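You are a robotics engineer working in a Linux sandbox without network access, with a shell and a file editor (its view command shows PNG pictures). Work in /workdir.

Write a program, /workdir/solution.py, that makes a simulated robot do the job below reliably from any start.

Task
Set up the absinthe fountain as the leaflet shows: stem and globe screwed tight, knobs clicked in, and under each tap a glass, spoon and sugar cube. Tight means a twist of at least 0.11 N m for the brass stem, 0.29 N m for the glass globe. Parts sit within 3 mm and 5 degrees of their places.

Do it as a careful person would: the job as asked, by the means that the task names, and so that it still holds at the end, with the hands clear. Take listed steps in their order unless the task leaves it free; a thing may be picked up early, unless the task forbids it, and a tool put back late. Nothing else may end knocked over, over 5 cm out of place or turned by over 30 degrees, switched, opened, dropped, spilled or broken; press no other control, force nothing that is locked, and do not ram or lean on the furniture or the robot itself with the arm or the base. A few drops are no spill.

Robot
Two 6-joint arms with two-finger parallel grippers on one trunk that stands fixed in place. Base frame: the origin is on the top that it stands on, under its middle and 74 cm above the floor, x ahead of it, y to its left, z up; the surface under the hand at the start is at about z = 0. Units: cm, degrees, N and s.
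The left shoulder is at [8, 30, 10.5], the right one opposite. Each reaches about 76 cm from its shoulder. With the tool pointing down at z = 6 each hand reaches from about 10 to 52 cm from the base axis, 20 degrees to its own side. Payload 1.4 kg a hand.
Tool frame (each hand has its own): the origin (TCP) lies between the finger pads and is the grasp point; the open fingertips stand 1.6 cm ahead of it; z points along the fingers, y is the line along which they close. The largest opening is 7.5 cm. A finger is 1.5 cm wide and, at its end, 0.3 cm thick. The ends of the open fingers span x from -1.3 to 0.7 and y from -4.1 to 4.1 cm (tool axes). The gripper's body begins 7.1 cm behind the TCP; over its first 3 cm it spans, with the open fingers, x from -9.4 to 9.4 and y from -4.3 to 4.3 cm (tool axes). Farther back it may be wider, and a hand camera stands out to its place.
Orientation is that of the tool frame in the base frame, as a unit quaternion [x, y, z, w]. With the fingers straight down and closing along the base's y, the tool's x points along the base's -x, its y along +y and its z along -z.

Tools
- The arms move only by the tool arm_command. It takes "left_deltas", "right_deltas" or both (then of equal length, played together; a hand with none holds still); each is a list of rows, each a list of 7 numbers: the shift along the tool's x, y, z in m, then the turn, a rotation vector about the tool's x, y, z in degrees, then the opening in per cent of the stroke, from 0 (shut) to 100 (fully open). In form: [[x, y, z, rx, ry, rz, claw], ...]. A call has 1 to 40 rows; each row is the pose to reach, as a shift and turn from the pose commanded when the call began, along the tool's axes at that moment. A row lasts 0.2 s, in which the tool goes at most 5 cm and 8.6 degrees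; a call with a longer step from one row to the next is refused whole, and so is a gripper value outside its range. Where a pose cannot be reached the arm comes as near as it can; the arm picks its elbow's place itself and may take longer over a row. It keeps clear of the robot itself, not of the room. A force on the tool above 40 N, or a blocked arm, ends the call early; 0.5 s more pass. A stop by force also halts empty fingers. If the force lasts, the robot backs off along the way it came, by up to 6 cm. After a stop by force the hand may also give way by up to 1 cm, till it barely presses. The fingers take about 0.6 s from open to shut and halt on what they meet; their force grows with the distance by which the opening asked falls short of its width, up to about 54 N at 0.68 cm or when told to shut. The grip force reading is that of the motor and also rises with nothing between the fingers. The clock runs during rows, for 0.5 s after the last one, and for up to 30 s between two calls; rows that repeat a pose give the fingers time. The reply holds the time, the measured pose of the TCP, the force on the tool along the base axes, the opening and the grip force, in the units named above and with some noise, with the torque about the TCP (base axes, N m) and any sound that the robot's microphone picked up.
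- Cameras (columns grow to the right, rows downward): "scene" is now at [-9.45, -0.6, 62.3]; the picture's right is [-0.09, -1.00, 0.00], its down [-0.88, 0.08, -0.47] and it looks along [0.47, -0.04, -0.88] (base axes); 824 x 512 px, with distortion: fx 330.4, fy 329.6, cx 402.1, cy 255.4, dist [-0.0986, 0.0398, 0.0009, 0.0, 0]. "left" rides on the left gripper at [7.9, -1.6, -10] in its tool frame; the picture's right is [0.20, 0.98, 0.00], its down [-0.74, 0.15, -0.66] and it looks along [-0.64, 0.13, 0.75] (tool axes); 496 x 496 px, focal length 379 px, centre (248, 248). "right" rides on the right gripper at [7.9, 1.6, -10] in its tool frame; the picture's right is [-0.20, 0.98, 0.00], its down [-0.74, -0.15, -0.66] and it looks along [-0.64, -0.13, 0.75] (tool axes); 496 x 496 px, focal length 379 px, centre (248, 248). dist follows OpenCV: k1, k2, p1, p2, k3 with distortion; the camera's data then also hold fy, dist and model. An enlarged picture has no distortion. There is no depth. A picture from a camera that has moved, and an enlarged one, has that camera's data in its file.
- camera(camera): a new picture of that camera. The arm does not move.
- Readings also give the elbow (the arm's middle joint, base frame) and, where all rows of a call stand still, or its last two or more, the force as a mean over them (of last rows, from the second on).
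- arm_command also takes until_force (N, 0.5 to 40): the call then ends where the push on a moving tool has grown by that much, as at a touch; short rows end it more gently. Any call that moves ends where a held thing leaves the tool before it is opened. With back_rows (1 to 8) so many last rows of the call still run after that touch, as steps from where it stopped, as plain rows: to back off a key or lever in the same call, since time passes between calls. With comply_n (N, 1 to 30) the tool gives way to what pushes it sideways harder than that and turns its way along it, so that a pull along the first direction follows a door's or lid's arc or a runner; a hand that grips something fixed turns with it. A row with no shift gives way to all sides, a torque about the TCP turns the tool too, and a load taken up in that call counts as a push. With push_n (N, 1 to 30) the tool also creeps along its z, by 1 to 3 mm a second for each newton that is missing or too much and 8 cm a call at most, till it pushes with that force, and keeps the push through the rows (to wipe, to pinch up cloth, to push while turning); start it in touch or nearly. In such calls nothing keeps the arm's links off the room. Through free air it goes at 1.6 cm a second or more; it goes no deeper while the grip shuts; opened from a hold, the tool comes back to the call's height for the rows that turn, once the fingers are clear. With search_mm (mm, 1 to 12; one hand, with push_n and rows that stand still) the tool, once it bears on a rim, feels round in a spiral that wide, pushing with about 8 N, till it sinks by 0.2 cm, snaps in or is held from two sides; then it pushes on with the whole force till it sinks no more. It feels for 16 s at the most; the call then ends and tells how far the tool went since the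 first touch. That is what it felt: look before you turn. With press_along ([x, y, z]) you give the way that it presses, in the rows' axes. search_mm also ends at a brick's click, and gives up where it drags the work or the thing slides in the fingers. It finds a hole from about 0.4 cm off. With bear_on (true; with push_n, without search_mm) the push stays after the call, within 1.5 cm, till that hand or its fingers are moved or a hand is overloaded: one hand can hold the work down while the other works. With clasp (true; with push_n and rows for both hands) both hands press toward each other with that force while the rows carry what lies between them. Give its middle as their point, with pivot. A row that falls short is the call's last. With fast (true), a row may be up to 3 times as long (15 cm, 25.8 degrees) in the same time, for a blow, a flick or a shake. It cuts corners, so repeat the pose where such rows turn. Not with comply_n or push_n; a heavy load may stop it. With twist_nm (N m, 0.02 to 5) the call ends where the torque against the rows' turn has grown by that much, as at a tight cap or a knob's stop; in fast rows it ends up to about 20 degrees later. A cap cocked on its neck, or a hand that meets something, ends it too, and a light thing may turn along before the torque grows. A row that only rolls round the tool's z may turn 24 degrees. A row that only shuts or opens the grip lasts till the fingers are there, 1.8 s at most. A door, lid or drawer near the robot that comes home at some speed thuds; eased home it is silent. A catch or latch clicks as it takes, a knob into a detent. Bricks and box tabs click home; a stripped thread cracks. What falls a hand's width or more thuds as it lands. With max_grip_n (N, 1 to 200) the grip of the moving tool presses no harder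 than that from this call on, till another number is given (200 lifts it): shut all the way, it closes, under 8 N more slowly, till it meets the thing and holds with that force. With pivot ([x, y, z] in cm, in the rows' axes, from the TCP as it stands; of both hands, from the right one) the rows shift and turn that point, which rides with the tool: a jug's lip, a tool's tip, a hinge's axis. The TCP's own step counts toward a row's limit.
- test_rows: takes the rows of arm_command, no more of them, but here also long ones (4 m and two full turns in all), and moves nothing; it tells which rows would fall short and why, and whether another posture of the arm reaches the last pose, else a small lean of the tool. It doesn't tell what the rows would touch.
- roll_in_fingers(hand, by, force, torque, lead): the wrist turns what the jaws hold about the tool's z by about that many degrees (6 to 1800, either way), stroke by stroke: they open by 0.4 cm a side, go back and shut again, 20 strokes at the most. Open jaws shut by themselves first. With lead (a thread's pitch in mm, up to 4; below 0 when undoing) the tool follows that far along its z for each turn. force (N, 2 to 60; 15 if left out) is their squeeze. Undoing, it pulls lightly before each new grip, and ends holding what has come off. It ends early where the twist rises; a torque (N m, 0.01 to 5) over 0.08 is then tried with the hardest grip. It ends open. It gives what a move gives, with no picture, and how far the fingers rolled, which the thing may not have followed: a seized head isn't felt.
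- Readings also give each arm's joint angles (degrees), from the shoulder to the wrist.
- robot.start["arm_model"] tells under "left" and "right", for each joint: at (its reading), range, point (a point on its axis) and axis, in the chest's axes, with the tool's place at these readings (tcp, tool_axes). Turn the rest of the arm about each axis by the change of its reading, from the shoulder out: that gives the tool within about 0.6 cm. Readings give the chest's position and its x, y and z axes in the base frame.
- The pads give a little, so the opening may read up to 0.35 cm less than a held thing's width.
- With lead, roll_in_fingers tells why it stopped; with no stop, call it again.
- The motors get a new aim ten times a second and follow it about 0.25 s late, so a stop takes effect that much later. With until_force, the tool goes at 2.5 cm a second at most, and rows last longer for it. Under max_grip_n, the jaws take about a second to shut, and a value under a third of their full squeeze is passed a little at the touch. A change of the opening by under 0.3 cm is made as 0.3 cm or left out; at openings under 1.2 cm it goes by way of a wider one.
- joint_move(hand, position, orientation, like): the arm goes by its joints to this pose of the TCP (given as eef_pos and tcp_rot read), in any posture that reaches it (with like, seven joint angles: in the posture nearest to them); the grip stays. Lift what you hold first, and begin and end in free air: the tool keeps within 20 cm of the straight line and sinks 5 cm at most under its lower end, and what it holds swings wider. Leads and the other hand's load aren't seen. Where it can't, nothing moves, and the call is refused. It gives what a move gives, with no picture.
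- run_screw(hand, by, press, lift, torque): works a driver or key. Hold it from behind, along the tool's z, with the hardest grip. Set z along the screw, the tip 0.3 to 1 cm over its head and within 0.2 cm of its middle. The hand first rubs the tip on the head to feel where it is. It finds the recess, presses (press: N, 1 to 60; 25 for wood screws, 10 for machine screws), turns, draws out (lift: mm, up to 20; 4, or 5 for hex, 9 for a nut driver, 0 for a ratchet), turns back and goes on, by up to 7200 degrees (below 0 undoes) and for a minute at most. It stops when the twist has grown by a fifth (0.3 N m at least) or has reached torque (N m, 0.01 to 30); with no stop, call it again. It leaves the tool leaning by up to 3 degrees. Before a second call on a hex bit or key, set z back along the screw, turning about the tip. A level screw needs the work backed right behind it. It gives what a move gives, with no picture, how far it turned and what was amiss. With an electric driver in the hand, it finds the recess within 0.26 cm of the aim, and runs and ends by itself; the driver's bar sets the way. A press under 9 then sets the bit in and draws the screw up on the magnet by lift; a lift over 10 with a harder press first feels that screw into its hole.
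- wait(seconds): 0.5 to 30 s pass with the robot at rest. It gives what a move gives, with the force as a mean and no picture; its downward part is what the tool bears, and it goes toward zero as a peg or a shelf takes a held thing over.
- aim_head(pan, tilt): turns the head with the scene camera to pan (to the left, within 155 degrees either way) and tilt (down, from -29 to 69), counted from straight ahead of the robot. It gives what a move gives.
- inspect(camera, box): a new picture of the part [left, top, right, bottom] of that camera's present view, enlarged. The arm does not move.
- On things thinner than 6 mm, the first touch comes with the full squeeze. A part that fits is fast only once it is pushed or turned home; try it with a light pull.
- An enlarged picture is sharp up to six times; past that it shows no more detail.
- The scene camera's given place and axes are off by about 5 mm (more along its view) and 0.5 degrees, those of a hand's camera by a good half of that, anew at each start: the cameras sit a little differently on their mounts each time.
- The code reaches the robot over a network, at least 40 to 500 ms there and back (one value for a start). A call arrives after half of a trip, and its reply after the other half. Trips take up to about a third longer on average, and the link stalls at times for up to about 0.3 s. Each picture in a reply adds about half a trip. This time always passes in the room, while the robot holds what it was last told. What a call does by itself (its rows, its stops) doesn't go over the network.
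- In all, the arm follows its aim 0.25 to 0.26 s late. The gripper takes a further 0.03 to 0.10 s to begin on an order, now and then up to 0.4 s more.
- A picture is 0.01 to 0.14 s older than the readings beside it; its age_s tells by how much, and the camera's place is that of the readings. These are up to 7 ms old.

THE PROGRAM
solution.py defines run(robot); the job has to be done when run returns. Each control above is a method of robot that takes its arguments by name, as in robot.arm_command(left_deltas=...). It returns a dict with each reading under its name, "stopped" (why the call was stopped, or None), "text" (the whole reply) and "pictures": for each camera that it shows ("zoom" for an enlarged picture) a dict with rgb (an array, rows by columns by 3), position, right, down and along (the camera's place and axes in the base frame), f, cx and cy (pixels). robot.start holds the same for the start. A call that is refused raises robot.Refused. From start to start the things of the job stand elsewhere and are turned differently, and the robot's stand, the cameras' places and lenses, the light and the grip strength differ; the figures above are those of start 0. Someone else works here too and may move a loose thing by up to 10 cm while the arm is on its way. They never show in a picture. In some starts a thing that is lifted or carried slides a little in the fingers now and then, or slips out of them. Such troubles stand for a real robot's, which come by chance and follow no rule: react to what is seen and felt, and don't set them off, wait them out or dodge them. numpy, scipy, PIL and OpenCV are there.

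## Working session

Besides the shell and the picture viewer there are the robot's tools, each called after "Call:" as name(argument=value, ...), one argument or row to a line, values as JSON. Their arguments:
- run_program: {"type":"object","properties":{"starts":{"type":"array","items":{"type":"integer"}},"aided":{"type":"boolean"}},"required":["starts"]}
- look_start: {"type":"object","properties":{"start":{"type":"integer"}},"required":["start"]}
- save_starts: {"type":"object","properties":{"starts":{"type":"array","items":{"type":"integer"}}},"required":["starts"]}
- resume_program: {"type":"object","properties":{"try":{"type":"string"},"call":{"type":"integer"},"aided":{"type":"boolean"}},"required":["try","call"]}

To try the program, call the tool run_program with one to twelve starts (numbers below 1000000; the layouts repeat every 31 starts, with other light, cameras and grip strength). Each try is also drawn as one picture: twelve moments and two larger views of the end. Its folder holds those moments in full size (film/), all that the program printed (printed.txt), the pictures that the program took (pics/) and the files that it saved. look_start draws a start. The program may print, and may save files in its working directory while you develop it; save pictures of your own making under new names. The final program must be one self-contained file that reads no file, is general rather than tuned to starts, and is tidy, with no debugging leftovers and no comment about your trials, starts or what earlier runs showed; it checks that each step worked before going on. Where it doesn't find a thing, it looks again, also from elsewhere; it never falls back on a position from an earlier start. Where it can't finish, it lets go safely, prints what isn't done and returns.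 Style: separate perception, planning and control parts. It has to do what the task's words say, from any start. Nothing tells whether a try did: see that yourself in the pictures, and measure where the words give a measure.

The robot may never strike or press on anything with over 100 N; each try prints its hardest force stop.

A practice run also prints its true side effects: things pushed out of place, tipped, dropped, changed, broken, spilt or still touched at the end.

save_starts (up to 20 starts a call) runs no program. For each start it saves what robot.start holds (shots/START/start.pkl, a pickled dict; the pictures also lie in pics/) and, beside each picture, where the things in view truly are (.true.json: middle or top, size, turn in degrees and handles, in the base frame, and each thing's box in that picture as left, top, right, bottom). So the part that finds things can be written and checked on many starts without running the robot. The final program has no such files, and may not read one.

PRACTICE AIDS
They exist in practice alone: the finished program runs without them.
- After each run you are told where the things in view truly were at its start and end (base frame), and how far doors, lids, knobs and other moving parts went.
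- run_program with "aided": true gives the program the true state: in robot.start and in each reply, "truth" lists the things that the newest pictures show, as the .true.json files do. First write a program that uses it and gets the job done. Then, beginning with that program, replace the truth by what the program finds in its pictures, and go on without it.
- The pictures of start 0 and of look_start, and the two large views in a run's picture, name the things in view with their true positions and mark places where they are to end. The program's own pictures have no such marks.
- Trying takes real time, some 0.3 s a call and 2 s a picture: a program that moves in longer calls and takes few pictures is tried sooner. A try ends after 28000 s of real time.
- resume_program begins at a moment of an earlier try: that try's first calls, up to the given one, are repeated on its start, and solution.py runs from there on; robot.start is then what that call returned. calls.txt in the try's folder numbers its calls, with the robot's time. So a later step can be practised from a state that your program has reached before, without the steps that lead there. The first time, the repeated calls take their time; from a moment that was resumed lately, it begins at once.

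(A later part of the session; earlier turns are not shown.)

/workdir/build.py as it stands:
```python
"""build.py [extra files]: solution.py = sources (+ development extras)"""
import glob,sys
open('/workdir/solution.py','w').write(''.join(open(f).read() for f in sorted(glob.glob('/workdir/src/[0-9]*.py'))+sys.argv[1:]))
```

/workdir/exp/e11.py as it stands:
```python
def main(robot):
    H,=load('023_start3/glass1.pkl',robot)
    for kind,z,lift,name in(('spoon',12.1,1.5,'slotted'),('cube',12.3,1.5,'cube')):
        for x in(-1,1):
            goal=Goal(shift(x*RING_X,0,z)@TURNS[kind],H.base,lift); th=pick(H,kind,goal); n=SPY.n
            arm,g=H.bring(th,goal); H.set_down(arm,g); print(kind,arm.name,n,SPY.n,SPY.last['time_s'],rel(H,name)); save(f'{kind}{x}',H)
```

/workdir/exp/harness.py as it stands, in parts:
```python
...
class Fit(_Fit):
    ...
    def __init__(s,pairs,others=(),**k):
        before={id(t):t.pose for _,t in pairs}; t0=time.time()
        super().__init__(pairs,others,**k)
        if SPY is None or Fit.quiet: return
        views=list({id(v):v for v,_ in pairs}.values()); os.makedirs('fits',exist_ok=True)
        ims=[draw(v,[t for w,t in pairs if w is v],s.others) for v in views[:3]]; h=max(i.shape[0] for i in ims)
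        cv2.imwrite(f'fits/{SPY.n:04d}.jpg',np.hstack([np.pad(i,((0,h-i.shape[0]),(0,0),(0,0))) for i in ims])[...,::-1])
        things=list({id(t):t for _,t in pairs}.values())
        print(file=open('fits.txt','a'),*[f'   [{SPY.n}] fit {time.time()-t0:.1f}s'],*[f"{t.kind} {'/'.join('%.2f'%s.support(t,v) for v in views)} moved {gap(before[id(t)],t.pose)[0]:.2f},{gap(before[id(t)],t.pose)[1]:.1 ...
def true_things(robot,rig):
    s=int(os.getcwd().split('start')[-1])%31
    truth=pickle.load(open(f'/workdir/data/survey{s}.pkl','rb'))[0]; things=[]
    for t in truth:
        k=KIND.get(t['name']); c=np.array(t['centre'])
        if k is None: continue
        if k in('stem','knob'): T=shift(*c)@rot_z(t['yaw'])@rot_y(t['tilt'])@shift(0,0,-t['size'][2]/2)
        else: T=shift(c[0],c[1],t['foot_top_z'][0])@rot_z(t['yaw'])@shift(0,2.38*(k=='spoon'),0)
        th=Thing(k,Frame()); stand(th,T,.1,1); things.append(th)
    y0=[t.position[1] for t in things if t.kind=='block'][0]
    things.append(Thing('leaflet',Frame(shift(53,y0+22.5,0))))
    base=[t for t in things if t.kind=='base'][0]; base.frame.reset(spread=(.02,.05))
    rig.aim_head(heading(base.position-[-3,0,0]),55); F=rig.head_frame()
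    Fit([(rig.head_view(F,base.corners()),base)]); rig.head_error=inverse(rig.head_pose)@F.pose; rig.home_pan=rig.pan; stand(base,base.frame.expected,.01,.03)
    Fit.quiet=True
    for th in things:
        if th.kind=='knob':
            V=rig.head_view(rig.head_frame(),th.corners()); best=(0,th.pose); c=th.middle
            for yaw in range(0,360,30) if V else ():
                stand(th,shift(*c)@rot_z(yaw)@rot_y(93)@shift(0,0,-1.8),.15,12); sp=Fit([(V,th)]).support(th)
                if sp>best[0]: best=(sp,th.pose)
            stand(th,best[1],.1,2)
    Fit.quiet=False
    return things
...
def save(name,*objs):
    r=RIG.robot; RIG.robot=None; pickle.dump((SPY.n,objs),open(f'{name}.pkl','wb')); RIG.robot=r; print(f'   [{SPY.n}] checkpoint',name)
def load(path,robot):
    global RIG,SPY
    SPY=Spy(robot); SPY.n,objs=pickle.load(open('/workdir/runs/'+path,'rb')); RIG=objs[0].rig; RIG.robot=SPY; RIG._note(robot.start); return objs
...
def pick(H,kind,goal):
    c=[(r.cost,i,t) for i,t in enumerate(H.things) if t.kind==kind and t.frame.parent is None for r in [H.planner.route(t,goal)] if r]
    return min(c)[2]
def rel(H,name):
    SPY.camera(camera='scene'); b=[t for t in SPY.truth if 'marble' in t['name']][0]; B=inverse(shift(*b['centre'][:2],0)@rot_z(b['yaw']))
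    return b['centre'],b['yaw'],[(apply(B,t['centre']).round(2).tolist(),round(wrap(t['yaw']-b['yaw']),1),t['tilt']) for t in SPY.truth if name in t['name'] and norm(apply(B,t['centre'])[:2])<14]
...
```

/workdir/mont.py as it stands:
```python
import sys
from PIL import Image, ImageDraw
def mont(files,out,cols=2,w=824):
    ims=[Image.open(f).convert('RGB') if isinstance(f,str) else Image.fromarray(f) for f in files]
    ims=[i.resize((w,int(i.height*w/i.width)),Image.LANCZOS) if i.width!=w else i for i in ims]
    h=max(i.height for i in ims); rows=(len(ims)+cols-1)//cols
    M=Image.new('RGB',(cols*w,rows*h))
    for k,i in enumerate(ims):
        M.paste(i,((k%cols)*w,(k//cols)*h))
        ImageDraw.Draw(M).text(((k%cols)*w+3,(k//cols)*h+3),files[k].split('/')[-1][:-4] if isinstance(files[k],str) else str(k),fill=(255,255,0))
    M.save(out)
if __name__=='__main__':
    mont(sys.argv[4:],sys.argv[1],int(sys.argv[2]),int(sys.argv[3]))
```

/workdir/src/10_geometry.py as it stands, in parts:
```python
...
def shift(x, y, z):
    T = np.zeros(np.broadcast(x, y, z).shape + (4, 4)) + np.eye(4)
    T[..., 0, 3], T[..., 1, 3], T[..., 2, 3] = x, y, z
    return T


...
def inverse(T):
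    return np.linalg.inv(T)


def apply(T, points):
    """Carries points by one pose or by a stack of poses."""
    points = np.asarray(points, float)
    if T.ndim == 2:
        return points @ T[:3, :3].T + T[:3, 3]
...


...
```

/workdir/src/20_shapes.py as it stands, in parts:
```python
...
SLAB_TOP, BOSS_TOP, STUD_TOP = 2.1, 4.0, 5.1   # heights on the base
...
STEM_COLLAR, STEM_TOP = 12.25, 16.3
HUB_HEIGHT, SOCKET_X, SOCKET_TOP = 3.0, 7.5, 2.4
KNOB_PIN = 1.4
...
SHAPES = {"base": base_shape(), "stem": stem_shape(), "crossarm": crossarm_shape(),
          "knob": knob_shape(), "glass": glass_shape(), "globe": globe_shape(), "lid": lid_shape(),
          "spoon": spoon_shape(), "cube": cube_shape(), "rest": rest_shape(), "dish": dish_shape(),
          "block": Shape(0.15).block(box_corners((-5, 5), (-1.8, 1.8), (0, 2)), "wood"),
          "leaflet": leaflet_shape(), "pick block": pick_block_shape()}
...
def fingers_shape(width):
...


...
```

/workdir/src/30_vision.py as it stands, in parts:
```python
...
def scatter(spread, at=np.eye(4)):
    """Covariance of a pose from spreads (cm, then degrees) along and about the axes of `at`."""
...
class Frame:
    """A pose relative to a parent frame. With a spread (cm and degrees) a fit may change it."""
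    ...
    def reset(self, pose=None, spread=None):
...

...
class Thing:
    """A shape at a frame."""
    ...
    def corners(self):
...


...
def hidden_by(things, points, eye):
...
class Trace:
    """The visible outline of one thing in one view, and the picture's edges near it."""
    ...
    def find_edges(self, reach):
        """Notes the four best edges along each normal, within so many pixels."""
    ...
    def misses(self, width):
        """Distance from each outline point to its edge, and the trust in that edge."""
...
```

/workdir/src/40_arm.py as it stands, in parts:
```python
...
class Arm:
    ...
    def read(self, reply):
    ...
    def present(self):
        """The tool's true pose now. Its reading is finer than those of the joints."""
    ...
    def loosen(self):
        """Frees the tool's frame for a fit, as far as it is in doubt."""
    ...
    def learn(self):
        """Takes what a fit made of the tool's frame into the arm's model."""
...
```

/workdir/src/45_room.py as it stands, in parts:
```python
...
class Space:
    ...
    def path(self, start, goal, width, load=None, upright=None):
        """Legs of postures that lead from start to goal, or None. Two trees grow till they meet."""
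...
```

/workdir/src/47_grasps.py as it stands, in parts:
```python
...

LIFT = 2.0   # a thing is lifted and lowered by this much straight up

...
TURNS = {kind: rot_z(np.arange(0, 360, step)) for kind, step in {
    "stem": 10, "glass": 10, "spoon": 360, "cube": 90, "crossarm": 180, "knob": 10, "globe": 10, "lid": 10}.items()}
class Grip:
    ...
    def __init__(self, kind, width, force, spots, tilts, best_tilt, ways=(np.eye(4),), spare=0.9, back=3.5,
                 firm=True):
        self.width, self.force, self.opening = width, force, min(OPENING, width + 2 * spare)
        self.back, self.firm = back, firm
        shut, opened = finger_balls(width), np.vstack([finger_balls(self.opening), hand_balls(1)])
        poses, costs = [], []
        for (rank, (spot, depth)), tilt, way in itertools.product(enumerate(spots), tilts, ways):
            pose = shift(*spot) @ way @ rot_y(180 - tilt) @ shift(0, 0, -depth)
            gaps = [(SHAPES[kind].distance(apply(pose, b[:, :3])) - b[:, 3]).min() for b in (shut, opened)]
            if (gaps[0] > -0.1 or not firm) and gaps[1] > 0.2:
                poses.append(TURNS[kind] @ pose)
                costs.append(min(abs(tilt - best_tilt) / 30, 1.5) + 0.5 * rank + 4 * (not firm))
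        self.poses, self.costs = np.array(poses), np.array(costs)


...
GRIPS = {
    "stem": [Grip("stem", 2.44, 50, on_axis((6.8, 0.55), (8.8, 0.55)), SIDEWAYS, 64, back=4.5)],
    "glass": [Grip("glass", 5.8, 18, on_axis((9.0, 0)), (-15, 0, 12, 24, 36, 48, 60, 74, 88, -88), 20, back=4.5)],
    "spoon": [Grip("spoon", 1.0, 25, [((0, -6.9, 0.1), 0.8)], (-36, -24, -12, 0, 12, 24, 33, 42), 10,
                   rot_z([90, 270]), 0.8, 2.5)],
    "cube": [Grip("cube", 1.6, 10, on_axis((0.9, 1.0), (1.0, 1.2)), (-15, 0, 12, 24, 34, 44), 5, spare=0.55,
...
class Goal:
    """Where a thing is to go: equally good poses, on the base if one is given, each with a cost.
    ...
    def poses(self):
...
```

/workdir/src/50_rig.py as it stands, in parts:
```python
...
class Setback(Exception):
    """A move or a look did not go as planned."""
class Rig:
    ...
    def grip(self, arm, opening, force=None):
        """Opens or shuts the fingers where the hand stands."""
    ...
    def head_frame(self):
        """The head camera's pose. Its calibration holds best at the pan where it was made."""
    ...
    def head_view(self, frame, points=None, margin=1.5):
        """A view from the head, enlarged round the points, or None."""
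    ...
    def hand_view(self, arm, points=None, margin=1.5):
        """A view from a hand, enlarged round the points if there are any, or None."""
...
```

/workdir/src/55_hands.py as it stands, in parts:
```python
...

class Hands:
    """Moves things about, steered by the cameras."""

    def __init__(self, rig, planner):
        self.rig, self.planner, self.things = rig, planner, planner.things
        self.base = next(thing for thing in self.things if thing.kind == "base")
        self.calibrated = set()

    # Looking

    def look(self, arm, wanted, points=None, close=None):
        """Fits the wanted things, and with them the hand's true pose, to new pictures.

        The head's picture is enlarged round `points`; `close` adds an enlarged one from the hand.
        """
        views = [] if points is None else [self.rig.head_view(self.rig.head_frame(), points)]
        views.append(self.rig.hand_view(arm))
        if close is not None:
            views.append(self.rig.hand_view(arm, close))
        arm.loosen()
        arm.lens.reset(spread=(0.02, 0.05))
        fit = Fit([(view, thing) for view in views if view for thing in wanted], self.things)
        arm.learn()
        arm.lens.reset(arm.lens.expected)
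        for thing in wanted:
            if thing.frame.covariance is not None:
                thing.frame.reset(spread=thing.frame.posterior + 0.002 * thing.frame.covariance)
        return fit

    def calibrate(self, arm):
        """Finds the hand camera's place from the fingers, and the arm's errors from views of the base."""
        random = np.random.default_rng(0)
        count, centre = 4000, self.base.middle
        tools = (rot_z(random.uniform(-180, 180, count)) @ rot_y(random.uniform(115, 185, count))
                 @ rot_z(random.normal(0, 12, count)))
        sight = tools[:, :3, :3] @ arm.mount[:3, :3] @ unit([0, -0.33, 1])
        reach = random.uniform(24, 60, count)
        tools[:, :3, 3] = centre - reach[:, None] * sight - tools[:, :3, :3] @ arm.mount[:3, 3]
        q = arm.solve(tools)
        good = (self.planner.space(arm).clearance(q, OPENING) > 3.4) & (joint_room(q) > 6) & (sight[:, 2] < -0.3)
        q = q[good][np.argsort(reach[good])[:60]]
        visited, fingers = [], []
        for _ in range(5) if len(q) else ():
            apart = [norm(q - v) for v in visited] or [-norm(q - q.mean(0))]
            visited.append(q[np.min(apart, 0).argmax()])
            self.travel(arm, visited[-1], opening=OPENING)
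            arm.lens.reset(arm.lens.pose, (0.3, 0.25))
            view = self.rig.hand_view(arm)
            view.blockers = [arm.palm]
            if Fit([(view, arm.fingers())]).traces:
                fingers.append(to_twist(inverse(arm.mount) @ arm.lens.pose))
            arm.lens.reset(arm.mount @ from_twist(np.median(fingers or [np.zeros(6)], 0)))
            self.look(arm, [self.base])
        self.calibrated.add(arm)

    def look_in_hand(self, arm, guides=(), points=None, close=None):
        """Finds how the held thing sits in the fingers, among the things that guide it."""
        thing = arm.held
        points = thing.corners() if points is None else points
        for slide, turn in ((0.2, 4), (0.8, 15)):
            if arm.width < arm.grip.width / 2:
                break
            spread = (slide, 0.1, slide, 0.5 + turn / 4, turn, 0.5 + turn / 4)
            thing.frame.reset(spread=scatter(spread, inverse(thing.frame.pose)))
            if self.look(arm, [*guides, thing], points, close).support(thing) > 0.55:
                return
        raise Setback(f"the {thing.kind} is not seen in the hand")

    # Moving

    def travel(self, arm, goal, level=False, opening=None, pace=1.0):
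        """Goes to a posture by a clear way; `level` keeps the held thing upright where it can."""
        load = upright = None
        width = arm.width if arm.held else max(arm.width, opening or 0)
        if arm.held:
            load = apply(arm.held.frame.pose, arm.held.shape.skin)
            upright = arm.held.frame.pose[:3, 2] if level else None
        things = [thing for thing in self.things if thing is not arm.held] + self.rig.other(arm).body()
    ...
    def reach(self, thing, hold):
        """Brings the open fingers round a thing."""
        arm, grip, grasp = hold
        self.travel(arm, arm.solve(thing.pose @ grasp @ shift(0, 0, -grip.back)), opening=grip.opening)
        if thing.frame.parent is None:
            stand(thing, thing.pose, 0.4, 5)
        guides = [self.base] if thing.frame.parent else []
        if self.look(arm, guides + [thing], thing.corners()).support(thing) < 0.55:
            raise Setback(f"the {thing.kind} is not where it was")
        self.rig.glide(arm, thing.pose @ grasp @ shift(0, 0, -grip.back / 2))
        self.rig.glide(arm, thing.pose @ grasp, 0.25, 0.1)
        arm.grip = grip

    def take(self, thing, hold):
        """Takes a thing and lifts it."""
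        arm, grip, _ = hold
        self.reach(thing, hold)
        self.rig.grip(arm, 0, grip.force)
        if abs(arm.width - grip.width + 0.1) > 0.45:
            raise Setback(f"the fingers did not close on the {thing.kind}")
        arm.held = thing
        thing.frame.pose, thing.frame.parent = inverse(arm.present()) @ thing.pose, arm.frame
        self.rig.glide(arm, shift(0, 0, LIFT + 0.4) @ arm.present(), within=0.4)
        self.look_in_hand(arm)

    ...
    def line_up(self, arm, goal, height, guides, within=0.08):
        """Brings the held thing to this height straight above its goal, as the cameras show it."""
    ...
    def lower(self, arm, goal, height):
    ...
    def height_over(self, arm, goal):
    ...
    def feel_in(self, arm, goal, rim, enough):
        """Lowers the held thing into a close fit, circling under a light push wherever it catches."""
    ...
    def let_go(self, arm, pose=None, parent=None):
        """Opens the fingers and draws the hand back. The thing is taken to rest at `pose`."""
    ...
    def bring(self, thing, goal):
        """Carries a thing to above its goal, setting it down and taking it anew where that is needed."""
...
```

```bash
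cd /workdir && cat runs/026_start3/fits.txt; cd runs/026_start3/fits; ls; python /workdir/mont.py /workdir/pics/m0.png 2 900 $(ls | sed -n '2,4p;$p')
```

```text
   [218] fit 0.4s spoon 0.78/0.71 moved 0.07,0.5; tool [-0.03 -0.12 -0.    0.14 -0.08  0.33]
   [225] fit 0.4s spoon 0.78/0.61 moved 0.09,0.4; tool [-0.08 -0.05  0.    0.03  0.04 -0.  ]
   [229] fit 0.8s base 0.77/0.83 moved 0.01,0.0; spoon 0.72/0.00 moved 0.68,3.8; tool [-0.19 -0.12  0.01  0.25 -0.23  0.03]
   [233] fit 0.8s base 0.77/0.83 moved 0.01,0.0; spoon 0.74/0.45 moved 0.36,2.1; tool [-0.06 -0.01  0.01  0.29 -0.17 -0.14]
   [240] fit 0.7s base 0.78/0.82 moved 0.00,0.0; spoon 0.63/0.00 moved 0.56,5.3; tool [-0.08 -0.01 -0.01  0.08 -0.34 -0.18]
   [247] fit 0.7s base 0.76/0.82 moved 0.01,0.0; spoon 0.69/0.00 moved 0.59,1.0; tool [-0.18 -0.03 -0.01  0.03 -0.18 -0.09]
   [254] fit 0.7s base 0.76/0.82 moved 0.00,0.0; spoon 0.77/0.00 moved 0.27,2.5; tool [-0.08 -0.08  0.02  0.11 -0.13 -0.07]
   [261] fit 0.7s base 0.77/0.79 moved 0.00,0.0; spoon 0.45/0.00 moved 1.14,7.2; tool [-0.03 -0.02  0.03  0.1  -0.12 -0.16]
   [263] fit 0.8s base 0.77/0.79 moved 0.00,0.0; spoon 0.59/0.00 moved 2.45,19.7; tool [-0.02 -0.02  0.    0.09 -0.07 -0.14]
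   [270] fit 0.8s base 0.83/0.83 moved 0.00,0.0; spoon 0.61/0.44 moved 0.51,1.1; tool [ 0.04 -0.09 -0.03  0.04  0.06  0.13]
   [277] fit 0.8s base 0.81/0.83 moved 0.00,0.0; spoon 0.48/0.00 moved 1.14,7.7; tool [ 0.06 -0.05 -0.05  0.04  0.05  0.05]
   [279] fit 0.9s base 0.82/0.83 moved 0.00,0.0; spoon 0.00/0.45 moved 2.45,21.9; tool [ 0.04 -0.05 -0.05 -0.01  0.06  0.01]
0218.jpg
0225.jpg
0229.jpg
0233.jpg
0240.jpg
0247.jpg
0254.jpg
0261.jpg
0263.jpg
0270.jpg
0277.jpg
0279.jpg
```

View /workdir/pics/m0.png

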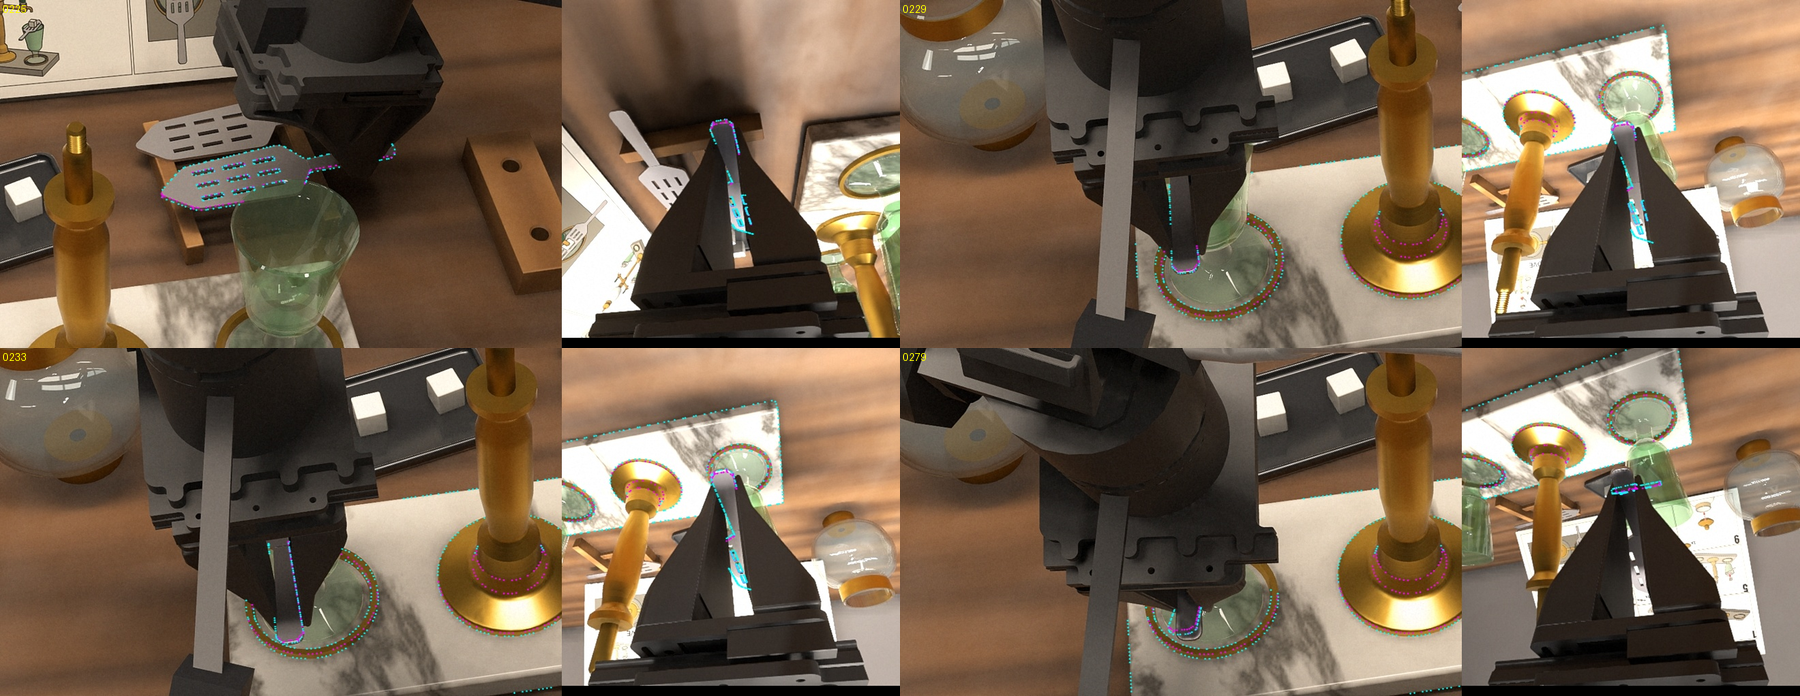

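```bash
cd /workdir && python - <<'EOF'
s=open('src/30_vision.py').read()
s+='''

def agreement(views, thing, others):
    """The share of a thing's visible outline that the views bear out, and how much of it is visible."""
    borne = seen = 0.0
    for view in views:
        trace = Trace(view, thing, others)
        if len(trace) >= 12 and trace.rim.any():
            trace.find_edges(4 * trace.noise + 2)
            borne += trace.visible * trace.misses(1.2 * trace.noise)[1][trace.rim].mean()
            seen += trace.visible
    return borne / max(seen, 1e-6), seen
'''
open('src/30_vision.py','w').write(s)

s=open('src/55_hands.py').read()
a=s.index('    def look(self'); b=s.index('    def calibrate')
s=s[:a]+'''    def views(self, arm, points=None, close=None):
        """New views: the head's, enlarged round `points`, the hand's, and that enlarged round `close`."""
        views = [] if points is None else [self.rig.head_view(self.rig.head_frame(), points)]
        views.append(self.rig.hand_view(arm))
        if close is not None:
            views.append(self.rig.hand_view(arm, close))
        return [view for view in views if view]

    def look(self, arm, wanted, views):
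        """Fits the wanted things, and with them the hand's true pose, to the views."""
        arm.loosen()
        arm.lens.reset(spread=(0.02, 0.05))
        fit = Fit([(view, thing) for view in views for thing in wanted], self.things)
        arm.learn()
        arm.lens.reset(arm.lens.expected)
        for thing in wanted:
            if thing.frame.covariance is not None:
                thing.frame.reset(spread=thing.frame.posterior + 0.002 * thing.frame.covariance)
        return fit

'''+s[b:]
s=s.replace("self.look(arm, [self.base])","self.look(arm, [self.base], self.views(arm))")
s=s.replace("self.look(arm, guides + [thing], thing.corners())","self.look(arm, guides + [thing], self.views(arm, thing.corners()))")
a=s.index('    def look_in_hand'); b=s.index('    # Moving')
s=s[:a]+'''    def look_in_hand(self, arm, guides=(), points=None, close=None):
        """Finds how the held thing sits in the fingers, among the things that guide it."""
        thing, frame = arm.held, arm.held.frame
        if arm.width < arm.grip.width / 2:
            raise Setback(f"the {thing.kind} has left the hand")
        views = self.views(arm, thing.corners() if points is None else points, close)
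        frame.reset(spread=frame.covariance + slip(frame.pose, 0.03, 0.4))
        self.look(arm, [*guides, thing], views)
        best = agreement(views, thing, self.things)[0], frame.pose, frame.covariance
        for slide, turn in ((0.3, 5), (0.8, 15)):
            frame.reset(best[1], slip(best[1], slide, turn))
            Fit([(view, thing) for view in views], self.things)
            borne = agreement(views, thing, self.things)[0]
            if borne > best[0] + 0.07:
                best = borne, frame.pose, frame.posterior
            if best[0] > 0.65:
                break
        frame.reset(*best[1:])
        if best[0] < 0.4:
            raise Setback(f"the {thing.kind} is not seen in the hand")

'''+s[b:]
s=s.replace('''        thing.frame.pose, thing.frame.parent = inverse(arm.present()) @ thing.pose, arm.frame
''','''        pose = inverse(arm.present()) @ thing.pose
        thing.frame.parent = arm.frame
        thing.frame.reset(pose, slip(pose, 0.15, 3))
''')
s=s.replace('''class Hands:''','''def slip(pose, slide, turn):
    """Covariance of a pose in the tool frame for a thing that may have slid and turned between the pads."""
    return scatter((slide, slide / 3, slide, turn / 3, turn, turn / 3), inverse(pose))


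class Hands:''')
open('src/55_hands.py','w').write(s)

s=open('src/47_grasps.py').read()
s=s.replace('''                poses.append(TURNS[kind] @ pose)
                costs.append(min(abs(tilt - best_tilt) / 30, 1.5) + 0.5 * rank + 4 * (not firm))
''','''                hidden = hidden_by([Thing("fingers", Frame(pose), fingers_shape(width))], SHAPES[kind].skin,
                                   apply(pose, LENS)).mean()
                poses.append(TURNS[kind] @ pose)
                costs.append(min(abs(tilt - best_tilt) / 30, 1.5) + 0.5 * rank + 3 * hidden + 4 * (not firm))
''')
s=s.replace('''LIFT = 2.0 ''','''LENS = (7.9, 0, -10)   # about where a hand's camera is, in the tool frame
LIFT = 2.0 ''')
open('src/47_grasps.py','w').write(s)
s=open('exp/harness.py').read()
s=s.replace("def true_things","""_agreement=agreement
def agreement(views,thing,others):
    r=_agreement(views,thing,others)
    if not Fit.quiet: print(f'        agreement {thing.kind} {r[0]:.2f} seen {r[1]:.2f}',file=open('fits.txt','a'))
    return r
def true_things""")
s=s.replace("cv2.imwrite(f'fits/{SPY.n:04d}.jpg',","os.path.exists(f'fits/{SPY.n:04d}.jpg') or cv2.imwrite(f'fits/{SPY.n:04d}.jpg',")
open('exp/harness.py','w').write(s)
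EOF
python -c "
from dev import *
for k in GRIPS: print(k,GRIPS[k][0].costs)"; python build.py exp/harness.py exp/e11.py
```

```text
stem [0.36 0.07 0.2  0.47 0.73 1.13 1.5  1.5  1.5  1.5  1.5  1.5  1.57 0.86 0.61 0.73 0.99 1.26 1.66 2.03 2.03 2.   2.   2.   2.   2.  ]
glass [1.17 0.67 0.27 0.13 0.53 0.93 1.33 1.5  1.5  1.5 ]
spoon [1.5  2.5  1.13 2.1  0.73 1.7  0.33 1.49 0.07 1.99 0.47 2.29 0.77 2.59 1.07]
cube [0.67 0.17 0.23 0.63 0.97 1.3  1.17 0.67 0.73 1.13 1.47 1.8 ]
crossarm [0.83 0.89 1.52 1.47 1.48 1.53 0.95 0.37 0.42 1.05 0.73 0.78 1.07 0.49 0.03 0.11 0.64 0.26 0.26 0.67 0.17 0.27 0.37 0.78 0.39 0.37 0.74 0.4  0.5  0.59 0.81 0.58 0.58 0.86 0.62 1.33 1.39 2.01 1.74
 1.39 1.36 1.33 1.33 1.4  1.75 2.02 1.41 0.87 0.92 1.49 1.07 0.91 0.87 0.87 0.87 0.91 1.07 1.51 0.96 0.53 0.59 1.03 0.63 0.57 0.56 0.6  1.03 0.63 0.77 0.82 1.02 0.79 0.81 0.77 0.77 0.78 0.79 1.08
 0.87 1.   1.03 1.15 1.   1.   1.   1.   1.   1.   1.17 1.05]
knob [0.27 0.   0.27 0.53 0.8  1.2  1.5  1.5  1.5  1.5  1.5  1.5  1.5  0.77 0.5  0.77 1.03 1.3  1.7  2.   2.   2.   2.   2.   2.   2.  ]
globe [1.5  0.73 0.4  0.07 0.27 0.6  0.93]
lid [1.83 1.12 0.33 0.07 0.07 0.2  2.27 1.5  0.83 0.57 0.57 0.7 ]
```

Call:
resume_program(
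  try="023_start3",
  call=214,
  aided=true,
)

```text
start 3: the program ran to its end; ended at 608 s after 155 calls; force stops 0; side effects: none; picture: runs/027_start3/film.png
truly, at the start (base frame, cm): marble base middle [32.7, -6.1, 2.6], turned -89.0 degrees; brass crossarm middle [34.8, -46.6, 1.5], turned 7.0 degrees; brass lid middle [36.7, 31.8, 1.9], turned 31.0 degrees; absinthe glass middle [25.1, 15.1, 5.0], turned 17.0 degrees; slotted spoon middle [42.9, -18.2, 1.7], turned 5.0 degrees; sugar cube middle [44.8, -0.2, 1.2], turned -83.0 degrees; absinthe glass middle [25.8, 34.2, 5.0], turned 7.0 degrees; slotted spoon middle [48.7, -17.7, 1.7], turned 5.0 degrees; sugar cube middle [45.8, -4.5, 1.2], turned -73.0 degrees; brass stem middle [22.6, -20.9, 1.5], turned 87.0 degrees; green tap knob middle [15.5, -10.3, 0.9], turned -121.0 degrees; green tap knob middle [26.3, -35.9, 0.9], turned -55.0 degrees; glass globe middle [45.7, 15.4, 5.6], turned 15.0 degrees; small wooden block middle [40.5, -31.5, 1.0], turned 0.0 degrees; spoon rest middle [45.7, -16.6, 0.8], turned -85.0 degrees; pick block middle [33.5, 51.0, 1.3], turned 0.0 degrees
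truly, at the end (base frame, cm): marble base middle [32.5, -6.0, 2.6], turned -90.0 degrees; brass crossarm middle [34.8, -46.6, 1.5], turned 7.0 degrees; brass lid middle [36.7, 31.8, 1.9], turned 31.0 degrees; absinthe glass middle [32.6, 3.8, 7.1], turned 9.0 degrees; slotted spoon middle [30.2, 3.6, 12.3], turned -91.0 degrees; sugar cube middle [32.4, -16.3, 13.2], turned 179.0 degrees; absinthe glass middle [32.5, -15.8, 7.1], turned -43.0 degrees; slotted spoon middle [30.0, -16.2, 12.3], turned -90.0 degrees; sugar cube middle [32.6, 3.7, 13.2], turned -91.0 degrees; brass stem middle [32.5, -6.0, 12.2], turned -140.0 degrees; green tap knob middle [15.5, -10.3, 0.9], turned -121.0 degrees; green tap knob middle [26.3, -35.9, 0.9], turned -55.0 degrees; glass globe middle [45.7, 15.4, 5.6], turned 15.0 degrees; spoon rest middle [45.7, -16.6, 0.8], turned -85.0 degrees; small wooden block middle [40.5, -31.5, 1.0], turned 0.0 degrees; sugar dish middle [45.3, -2.3, 0.4], turned -78.0 degrees
spoon right 214 265 467.4 ([32.5, -6.0, 2.6], -90.0, [([-9.6, -2.3, 12.3], -1.0, 0)])
   [266] checkpoint spoon-1
spoon right 266 302 515.9 ([32.5, -6.0, 2.6], -90.0, [([-9.6, -2.3, 12.3], -1.0, 0), ([9.7, -2.5, 12.3], 0.0, 0)])
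   [303] checkpoint spoon1
cube left 303 337 562.6 ([32.5, -6.0, 2.6], -90.0, [([-5.8, 12.3, 1.2], 7.0, 0), ([-9.7, 0.1, 13.2], -1.0, 0)])
   [338] checkpoint cube-1
cube right 338 368 608.0 ([32.5, -6.0, 2.6], -90.0, [([10.3, -0.1, 13.2], -91.0, 0), ([-9.7, 0.1, 13.2], -1.0, 0)])
   [369] checkpoint cube1
```

```bash
cd /workdir; cut -c1-110 runs/027_start3/fits.txt | head -40
```

```text
   [218] fit 0.3s spoon 0.74/0.79 moved 0.13,0.7; tool [-0.31  0.17  0.08 -0.2  -0.5   0.  ]
   [226] fit 0.4s spoon 0.76/0.74 moved 0.13,0.6; tool [-0.21  0.01 -0.07 -0.06 -0.13 -0.13]
        agreement spoon 0.75 seen 1.28
   [226] fit 0.3s spoon 0.76/0.74 moved 0.02,0.0;
        agreement spoon 0.76 seen 1.29
   [230] fit 0.5s base 0.83/0.76 moved 0.01,0.0; spoon 0.00/0.55 moved 0.32,0.5; tool [-0.26  0.17 -0.01 -0.23
        agreement spoon 0.23 seen 0.50
   [230] fit 0.2s spoon 0.00/0.54 moved 0.06,0.6;
        agreement spoon 0.55 seen 0.53
   [230] fit 0.3s spoon 0.00/0.55 moved 0.01,0.1;
        agreement spoon 0.55 seen 0.53
   [237] fit 0.7s base 0.82/0.87 moved 0.01,0.0; spoon 0.00/0.61 moved 0.29,0.4; tool [-0.24  0.14 -0.02 -0.11
        agreement spoon 0.61 seen 0.53
   [237] fit 0.2s spoon 0.00/0.60 moved 0.01,0.1;
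        agreement spoon 0.61 seen 0.53
   [237] fit 0.3s spoon 0.00/0.60 moved 0.01,0.3;
        agreement spoon 0.61 seen 0.53
   [244] fit 0.6s base 0.82/0.86 moved 0.00,0.0; spoon 0.00/0.55 moved 0.23,0.3; tool [-0.22  0.08 -0.03  0.01
        agreement spoon 0.55 seen 0.53
   [244] fit 0.2s spoon 0.00/0.55 moved 0.02,0.2;
        agreement spoon 0.56 seen 0.53
   [244] fit 0.3s spoon 0.00/0.55 moved 0.02,0.3;
        agreement spoon 0.56 seen 0.53
   [251] fit 0.5s base 0.85/0.82 moved 0.00,0.0; spoon 0.00/0.52 moved 0.15,0.2; tool [-0.13  0.09  0.01 -0.05
        agreement spoon 0.53 seen 0.53
   [251] fit 0.2s spoon 0.00/0.51 moved 0.04,0.3;
        agreement spoon 0.53 seen 0.53
   [251] fit 0.3s spoon 0.00/0.51 moved 0.04,0.3;
        agreement spoon 0.53 seen 0.53
   [258] fit 0.6s base 0.82/0.86 moved 0.00,0.0; spoon 0.00/0.60 moved 0.11,0.2; tool [-0.08  0.06 -0.   -0.01
        agreement spoon 0.57 seen 0.53
   [258] fit 0.2s spoon 0.00/0.61 moved 0.04,0.3;
        agreement spoon 0.62 seen 0.54
   [258] fit 0.3s spoon 0.00/0.61 moved 0.03,0.2;
        agreement spoon 0.62 seen 0.54
   [269] fit 0.4s spoon 0.76/0.72 moved 0.15,0.6; tool [-0.24 -0.2  -0.03  0.13 -0.05  0.03]
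   [278] fit 0.4s spoon 0.77/0.60 moved 0.35,0.5; tool [-0.18 -0.12  0.    0.02 -0.02  0.05]
        agreement spoon 0.71 seen 1.35
   [278] fit 0.3s spoon 0.77/0.56 moved 0.04,0.1;
        agreement spoon 0.71 seen 1.36
```

```bash
cd /workdir && grep tool runs/027_start3/fits.txt | tail -16 | cut -c1-150; cd runs/027_start3/fits; python /workdir/mont.py /workdir/pics/m0.png 2 900 0258.jpg $(ls | tail -7 | sed -n '1p;2p;4p;5p;7p')
```

```text
   [258] fit 0.6s base 0.82/0.86 moved 0.00,0.0; spoon 0.00/0.60 moved 0.11,0.2; tool [-0.08  0.06 -0.   -0.01 -0.03 -0.05]
   [269] fit 0.4s spoon 0.76/0.72 moved 0.15,0.6; tool [-0.24 -0.2  -0.03  0.13 -0.05  0.03]
   [278] fit 0.4s spoon 0.77/0.60 moved 0.35,0.5; tool [-0.18 -0.12  0.    0.02 -0.02  0.05]
   [282] fit 0.6s base 0.77/0.81 moved 0.01,0.0; spoon 0.00/0.65 moved 0.52,0.6; tool [-0.4   0.03 -0.01 -0.01 -0.57 -0.06]
   [289] fit 0.7s base 0.77/0.80 moved 0.01,0.0; spoon 0.72/0.66 moved 0.36,0.9; tool [-0.28 -0.15  0.02  0.03 -0.24  0.16]
   [295] fit 0.6s base 0.77/0.80 moved 0.00,0.0; spoon 0.68/0.67 moved 0.26,0.4; tool [-0.2  -0.1  -0.01  0.   -0.21  0.15]
   [307] fit 0.3s cube 0.88/0.87 moved 0.10,0.5; tool [-0.05  0.14  0.06 -0.14  0.1   0.05]
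   [317] fit 0.3s cube 0.82/0.87 moved 0.13,0.9; tool [-0.09 -0.02  0.01 -0.01 -0.03  0.01]
   [320] fit 0.6s base 0.71/0.82 moved 0.00,0.0; cube 0.72/0.79 moved 0.22,0.5; tool [-0.04  0.15 -0.08 -0.05 -0.04 -0.29]
   [327] fit 0.4s base 0.73/0.81 moved 0.00,0.0; cube 0.72/0.76 moved 0.12,0.3; tool [-0.07  0.05 -0.05  0.01 -0.09 -0.13]
   [333] fit 0.5s base 0.72/0.80 moved 0.00,0.0; cube 0.69/0.77 moved 0.08,0.2; tool [-0.1  -0.   -0.02  0.06 -0.06 -0.07]
   [342] fit 0.4s cube 0.87/0.74 moved 0.07,0.3; tool [0.   0.   0.01 0.05 0.18 0.01]
   [351] fit 0.2s cube 0.84/0.67 moved 0.15,2.8; tool [-0.02  0.02  0.02 -0.01  0.02 -0.01]
   [354] fit 0.6s base 0.77/0.82 moved 0.00,0.0; cube 0.74/0.84 moved 0.26,0.9; tool [-0.12  0.17  0.01 -0.29 -0.02 -0.16]
   [361] fit 0.5s base 0.77/0.83 moved 0.00,0.0; cube 0.62/0.73 moved 0.15,0.7; tool [-0.12 -0.03  0.02  0.08 -0.05  0.01]
   [365] fit 0.4s base 0.77/0.83 moved 0.00,0.0; cube 0.61/0.75 moved 0.15,0.5; tool [-0.11 -0.1   0.01  0.1   0.02  0.06]
```

View /workdir/pics/m0.png

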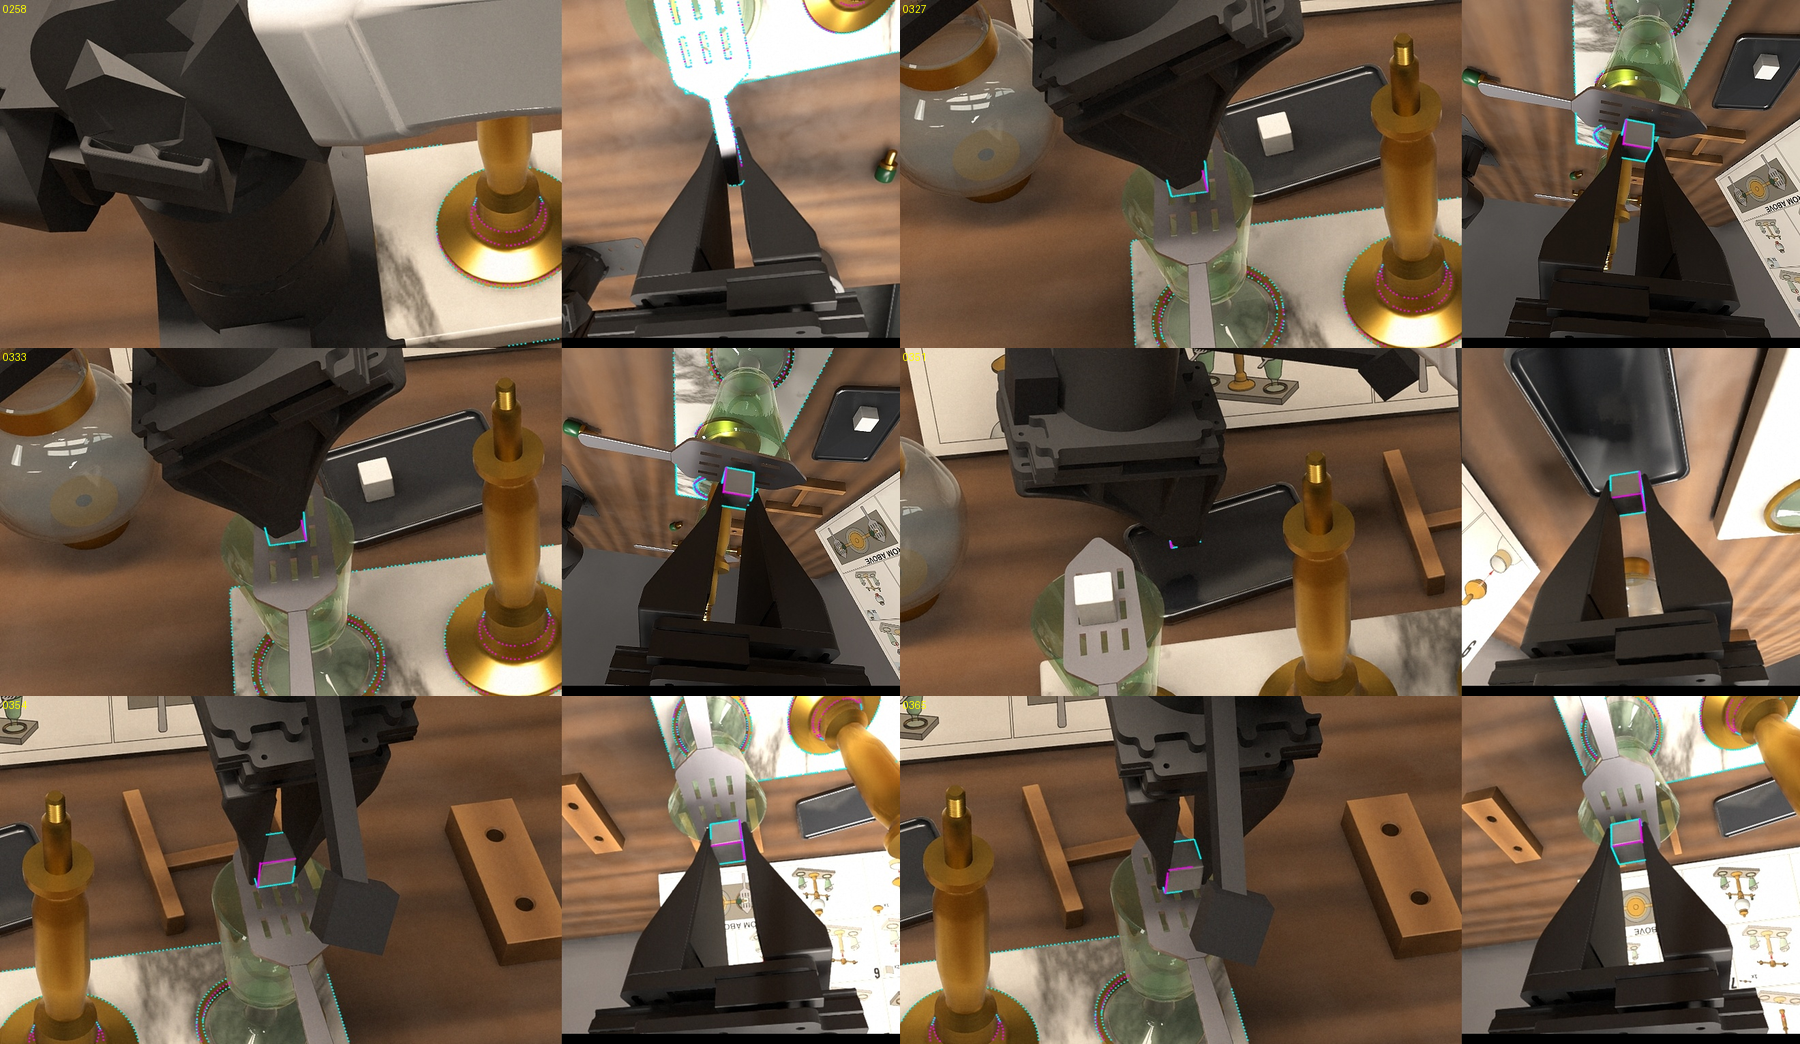

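```bash
cd /workdir && ls runs/027_start3 runs/027_start3/pics | head -30; f=$(ls runs/027_start3/pics/*scene*.true.json 2>/dev/null | tail -1); echo $f; [ -n "$f" ] && cat $f | head -60
```

```text
runs/027_start3:
calls.txt
cube-1.pkl
cube1.pkl
film
film.png
fits
fits.txt
pics
printed.txt
solution.py
spoon-1.pkl
spoon1.pkl

runs/027_start3/pics:
254_scene.json
254_scene.png
257_zoom.json
257_zoom.png
258_right.json
258_right.png
266_zoom.json
266_zoom.png
267_right.json
267_right.png
270_zoom.json
270_zoom.png
271_right.json
271_right.png
278_zoom.json
```

View /workdir/runs/027_start3/film.png

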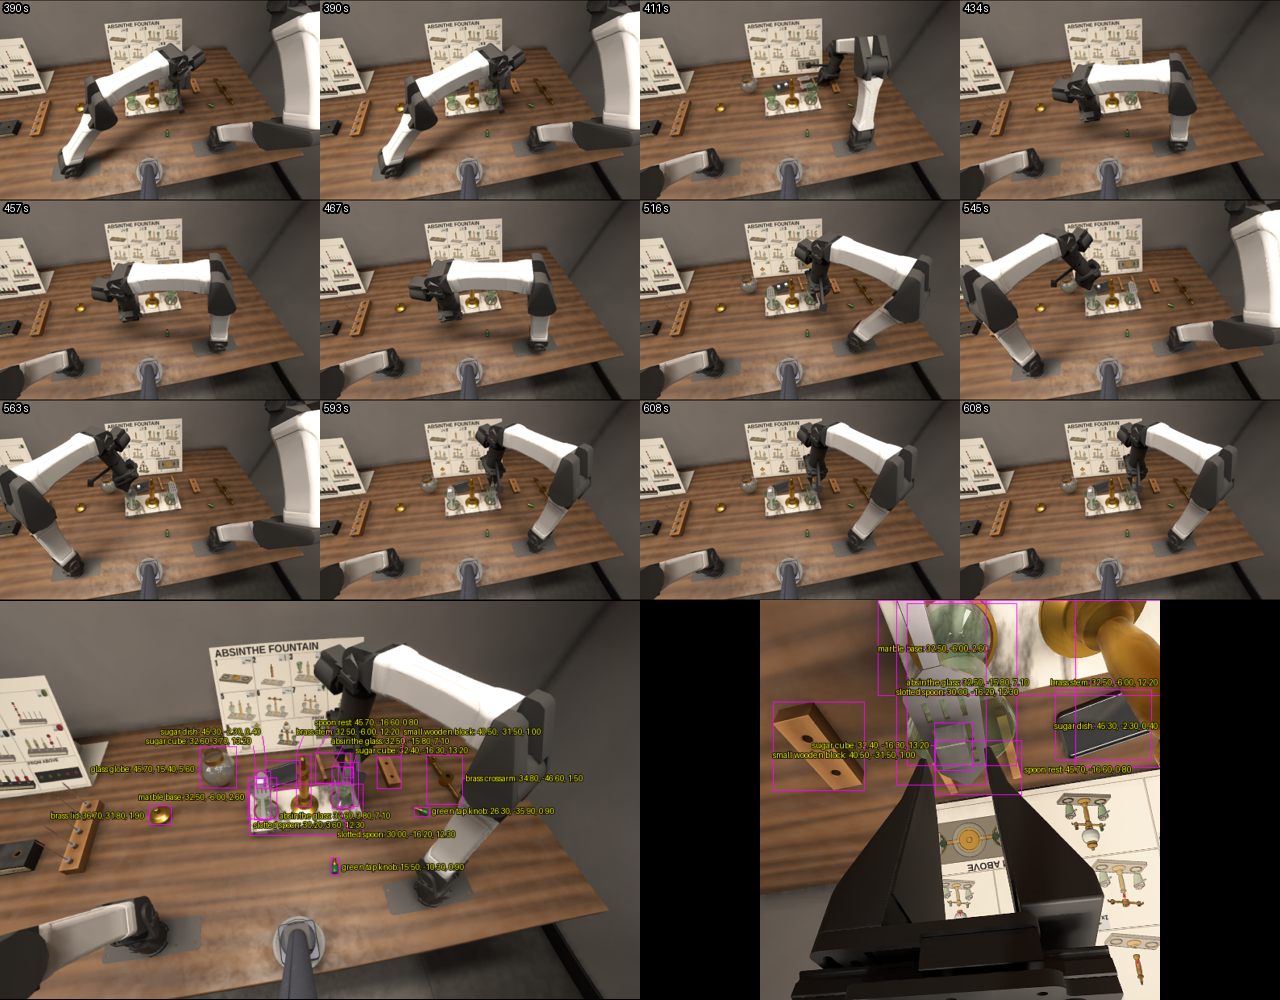

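```bash
cd /workdir && cat > exp/e12.py <<'EOF'
def main(robot):
    H,=load('027_start3/cube1.pkl',robot); top=BOSS_TOP+STEM_COLLAR
    SPY.camera(camera='scene'); print(*[{k:v for k,v in t.items() if k in('name','centre','size','foot_top_z')} for t in SPY.truth if t['centre'][2]>6],sep='\n')
    stem=[t for t in H.things if t.kind=='stem'][0]
    goal=Goal(shift(0,0,top)@TURNS['crossarm'],H.base,5.3); th=pick(H,'crossarm',goal); n=SPY.n
    arm,g=H.bring(th,goal); H.line_up(arm,g,4.5,[H.base,stem]); print(rel(H,'crossarm'),apply(inverse(H.base.pose),th.middle)); save('a',H,arm,g,th)
    H.lower(arm,g,3.3); print(H.feel_in(arm,g,3.0,.15),H.height_over(arm,g),SPY.n,rel(H,'crossarm'))
    H.let_go(arm,g.pose,H.base.frame); print(rel(H,'crossarm')); save('b',H,th)
    goal=Goal(shift(-SOCKET_X,0,top+SOCKET_TOP-KNOB_PIN)@TURNS['knob'],H.base,2.6); kn=pick(H,'knob',goal)
    arm,g=H.bring(kn,goal); H.line_up(arm,g,1.8,[H.base,stem,th]); print(rel(H,'knob'),apply(inverse(H.base.pose),kn.middle)); save('c',H,arm,g,th,kn)
EOF
python build.py exp/harness.py exp/e12.py
```

```text
(no output)
```

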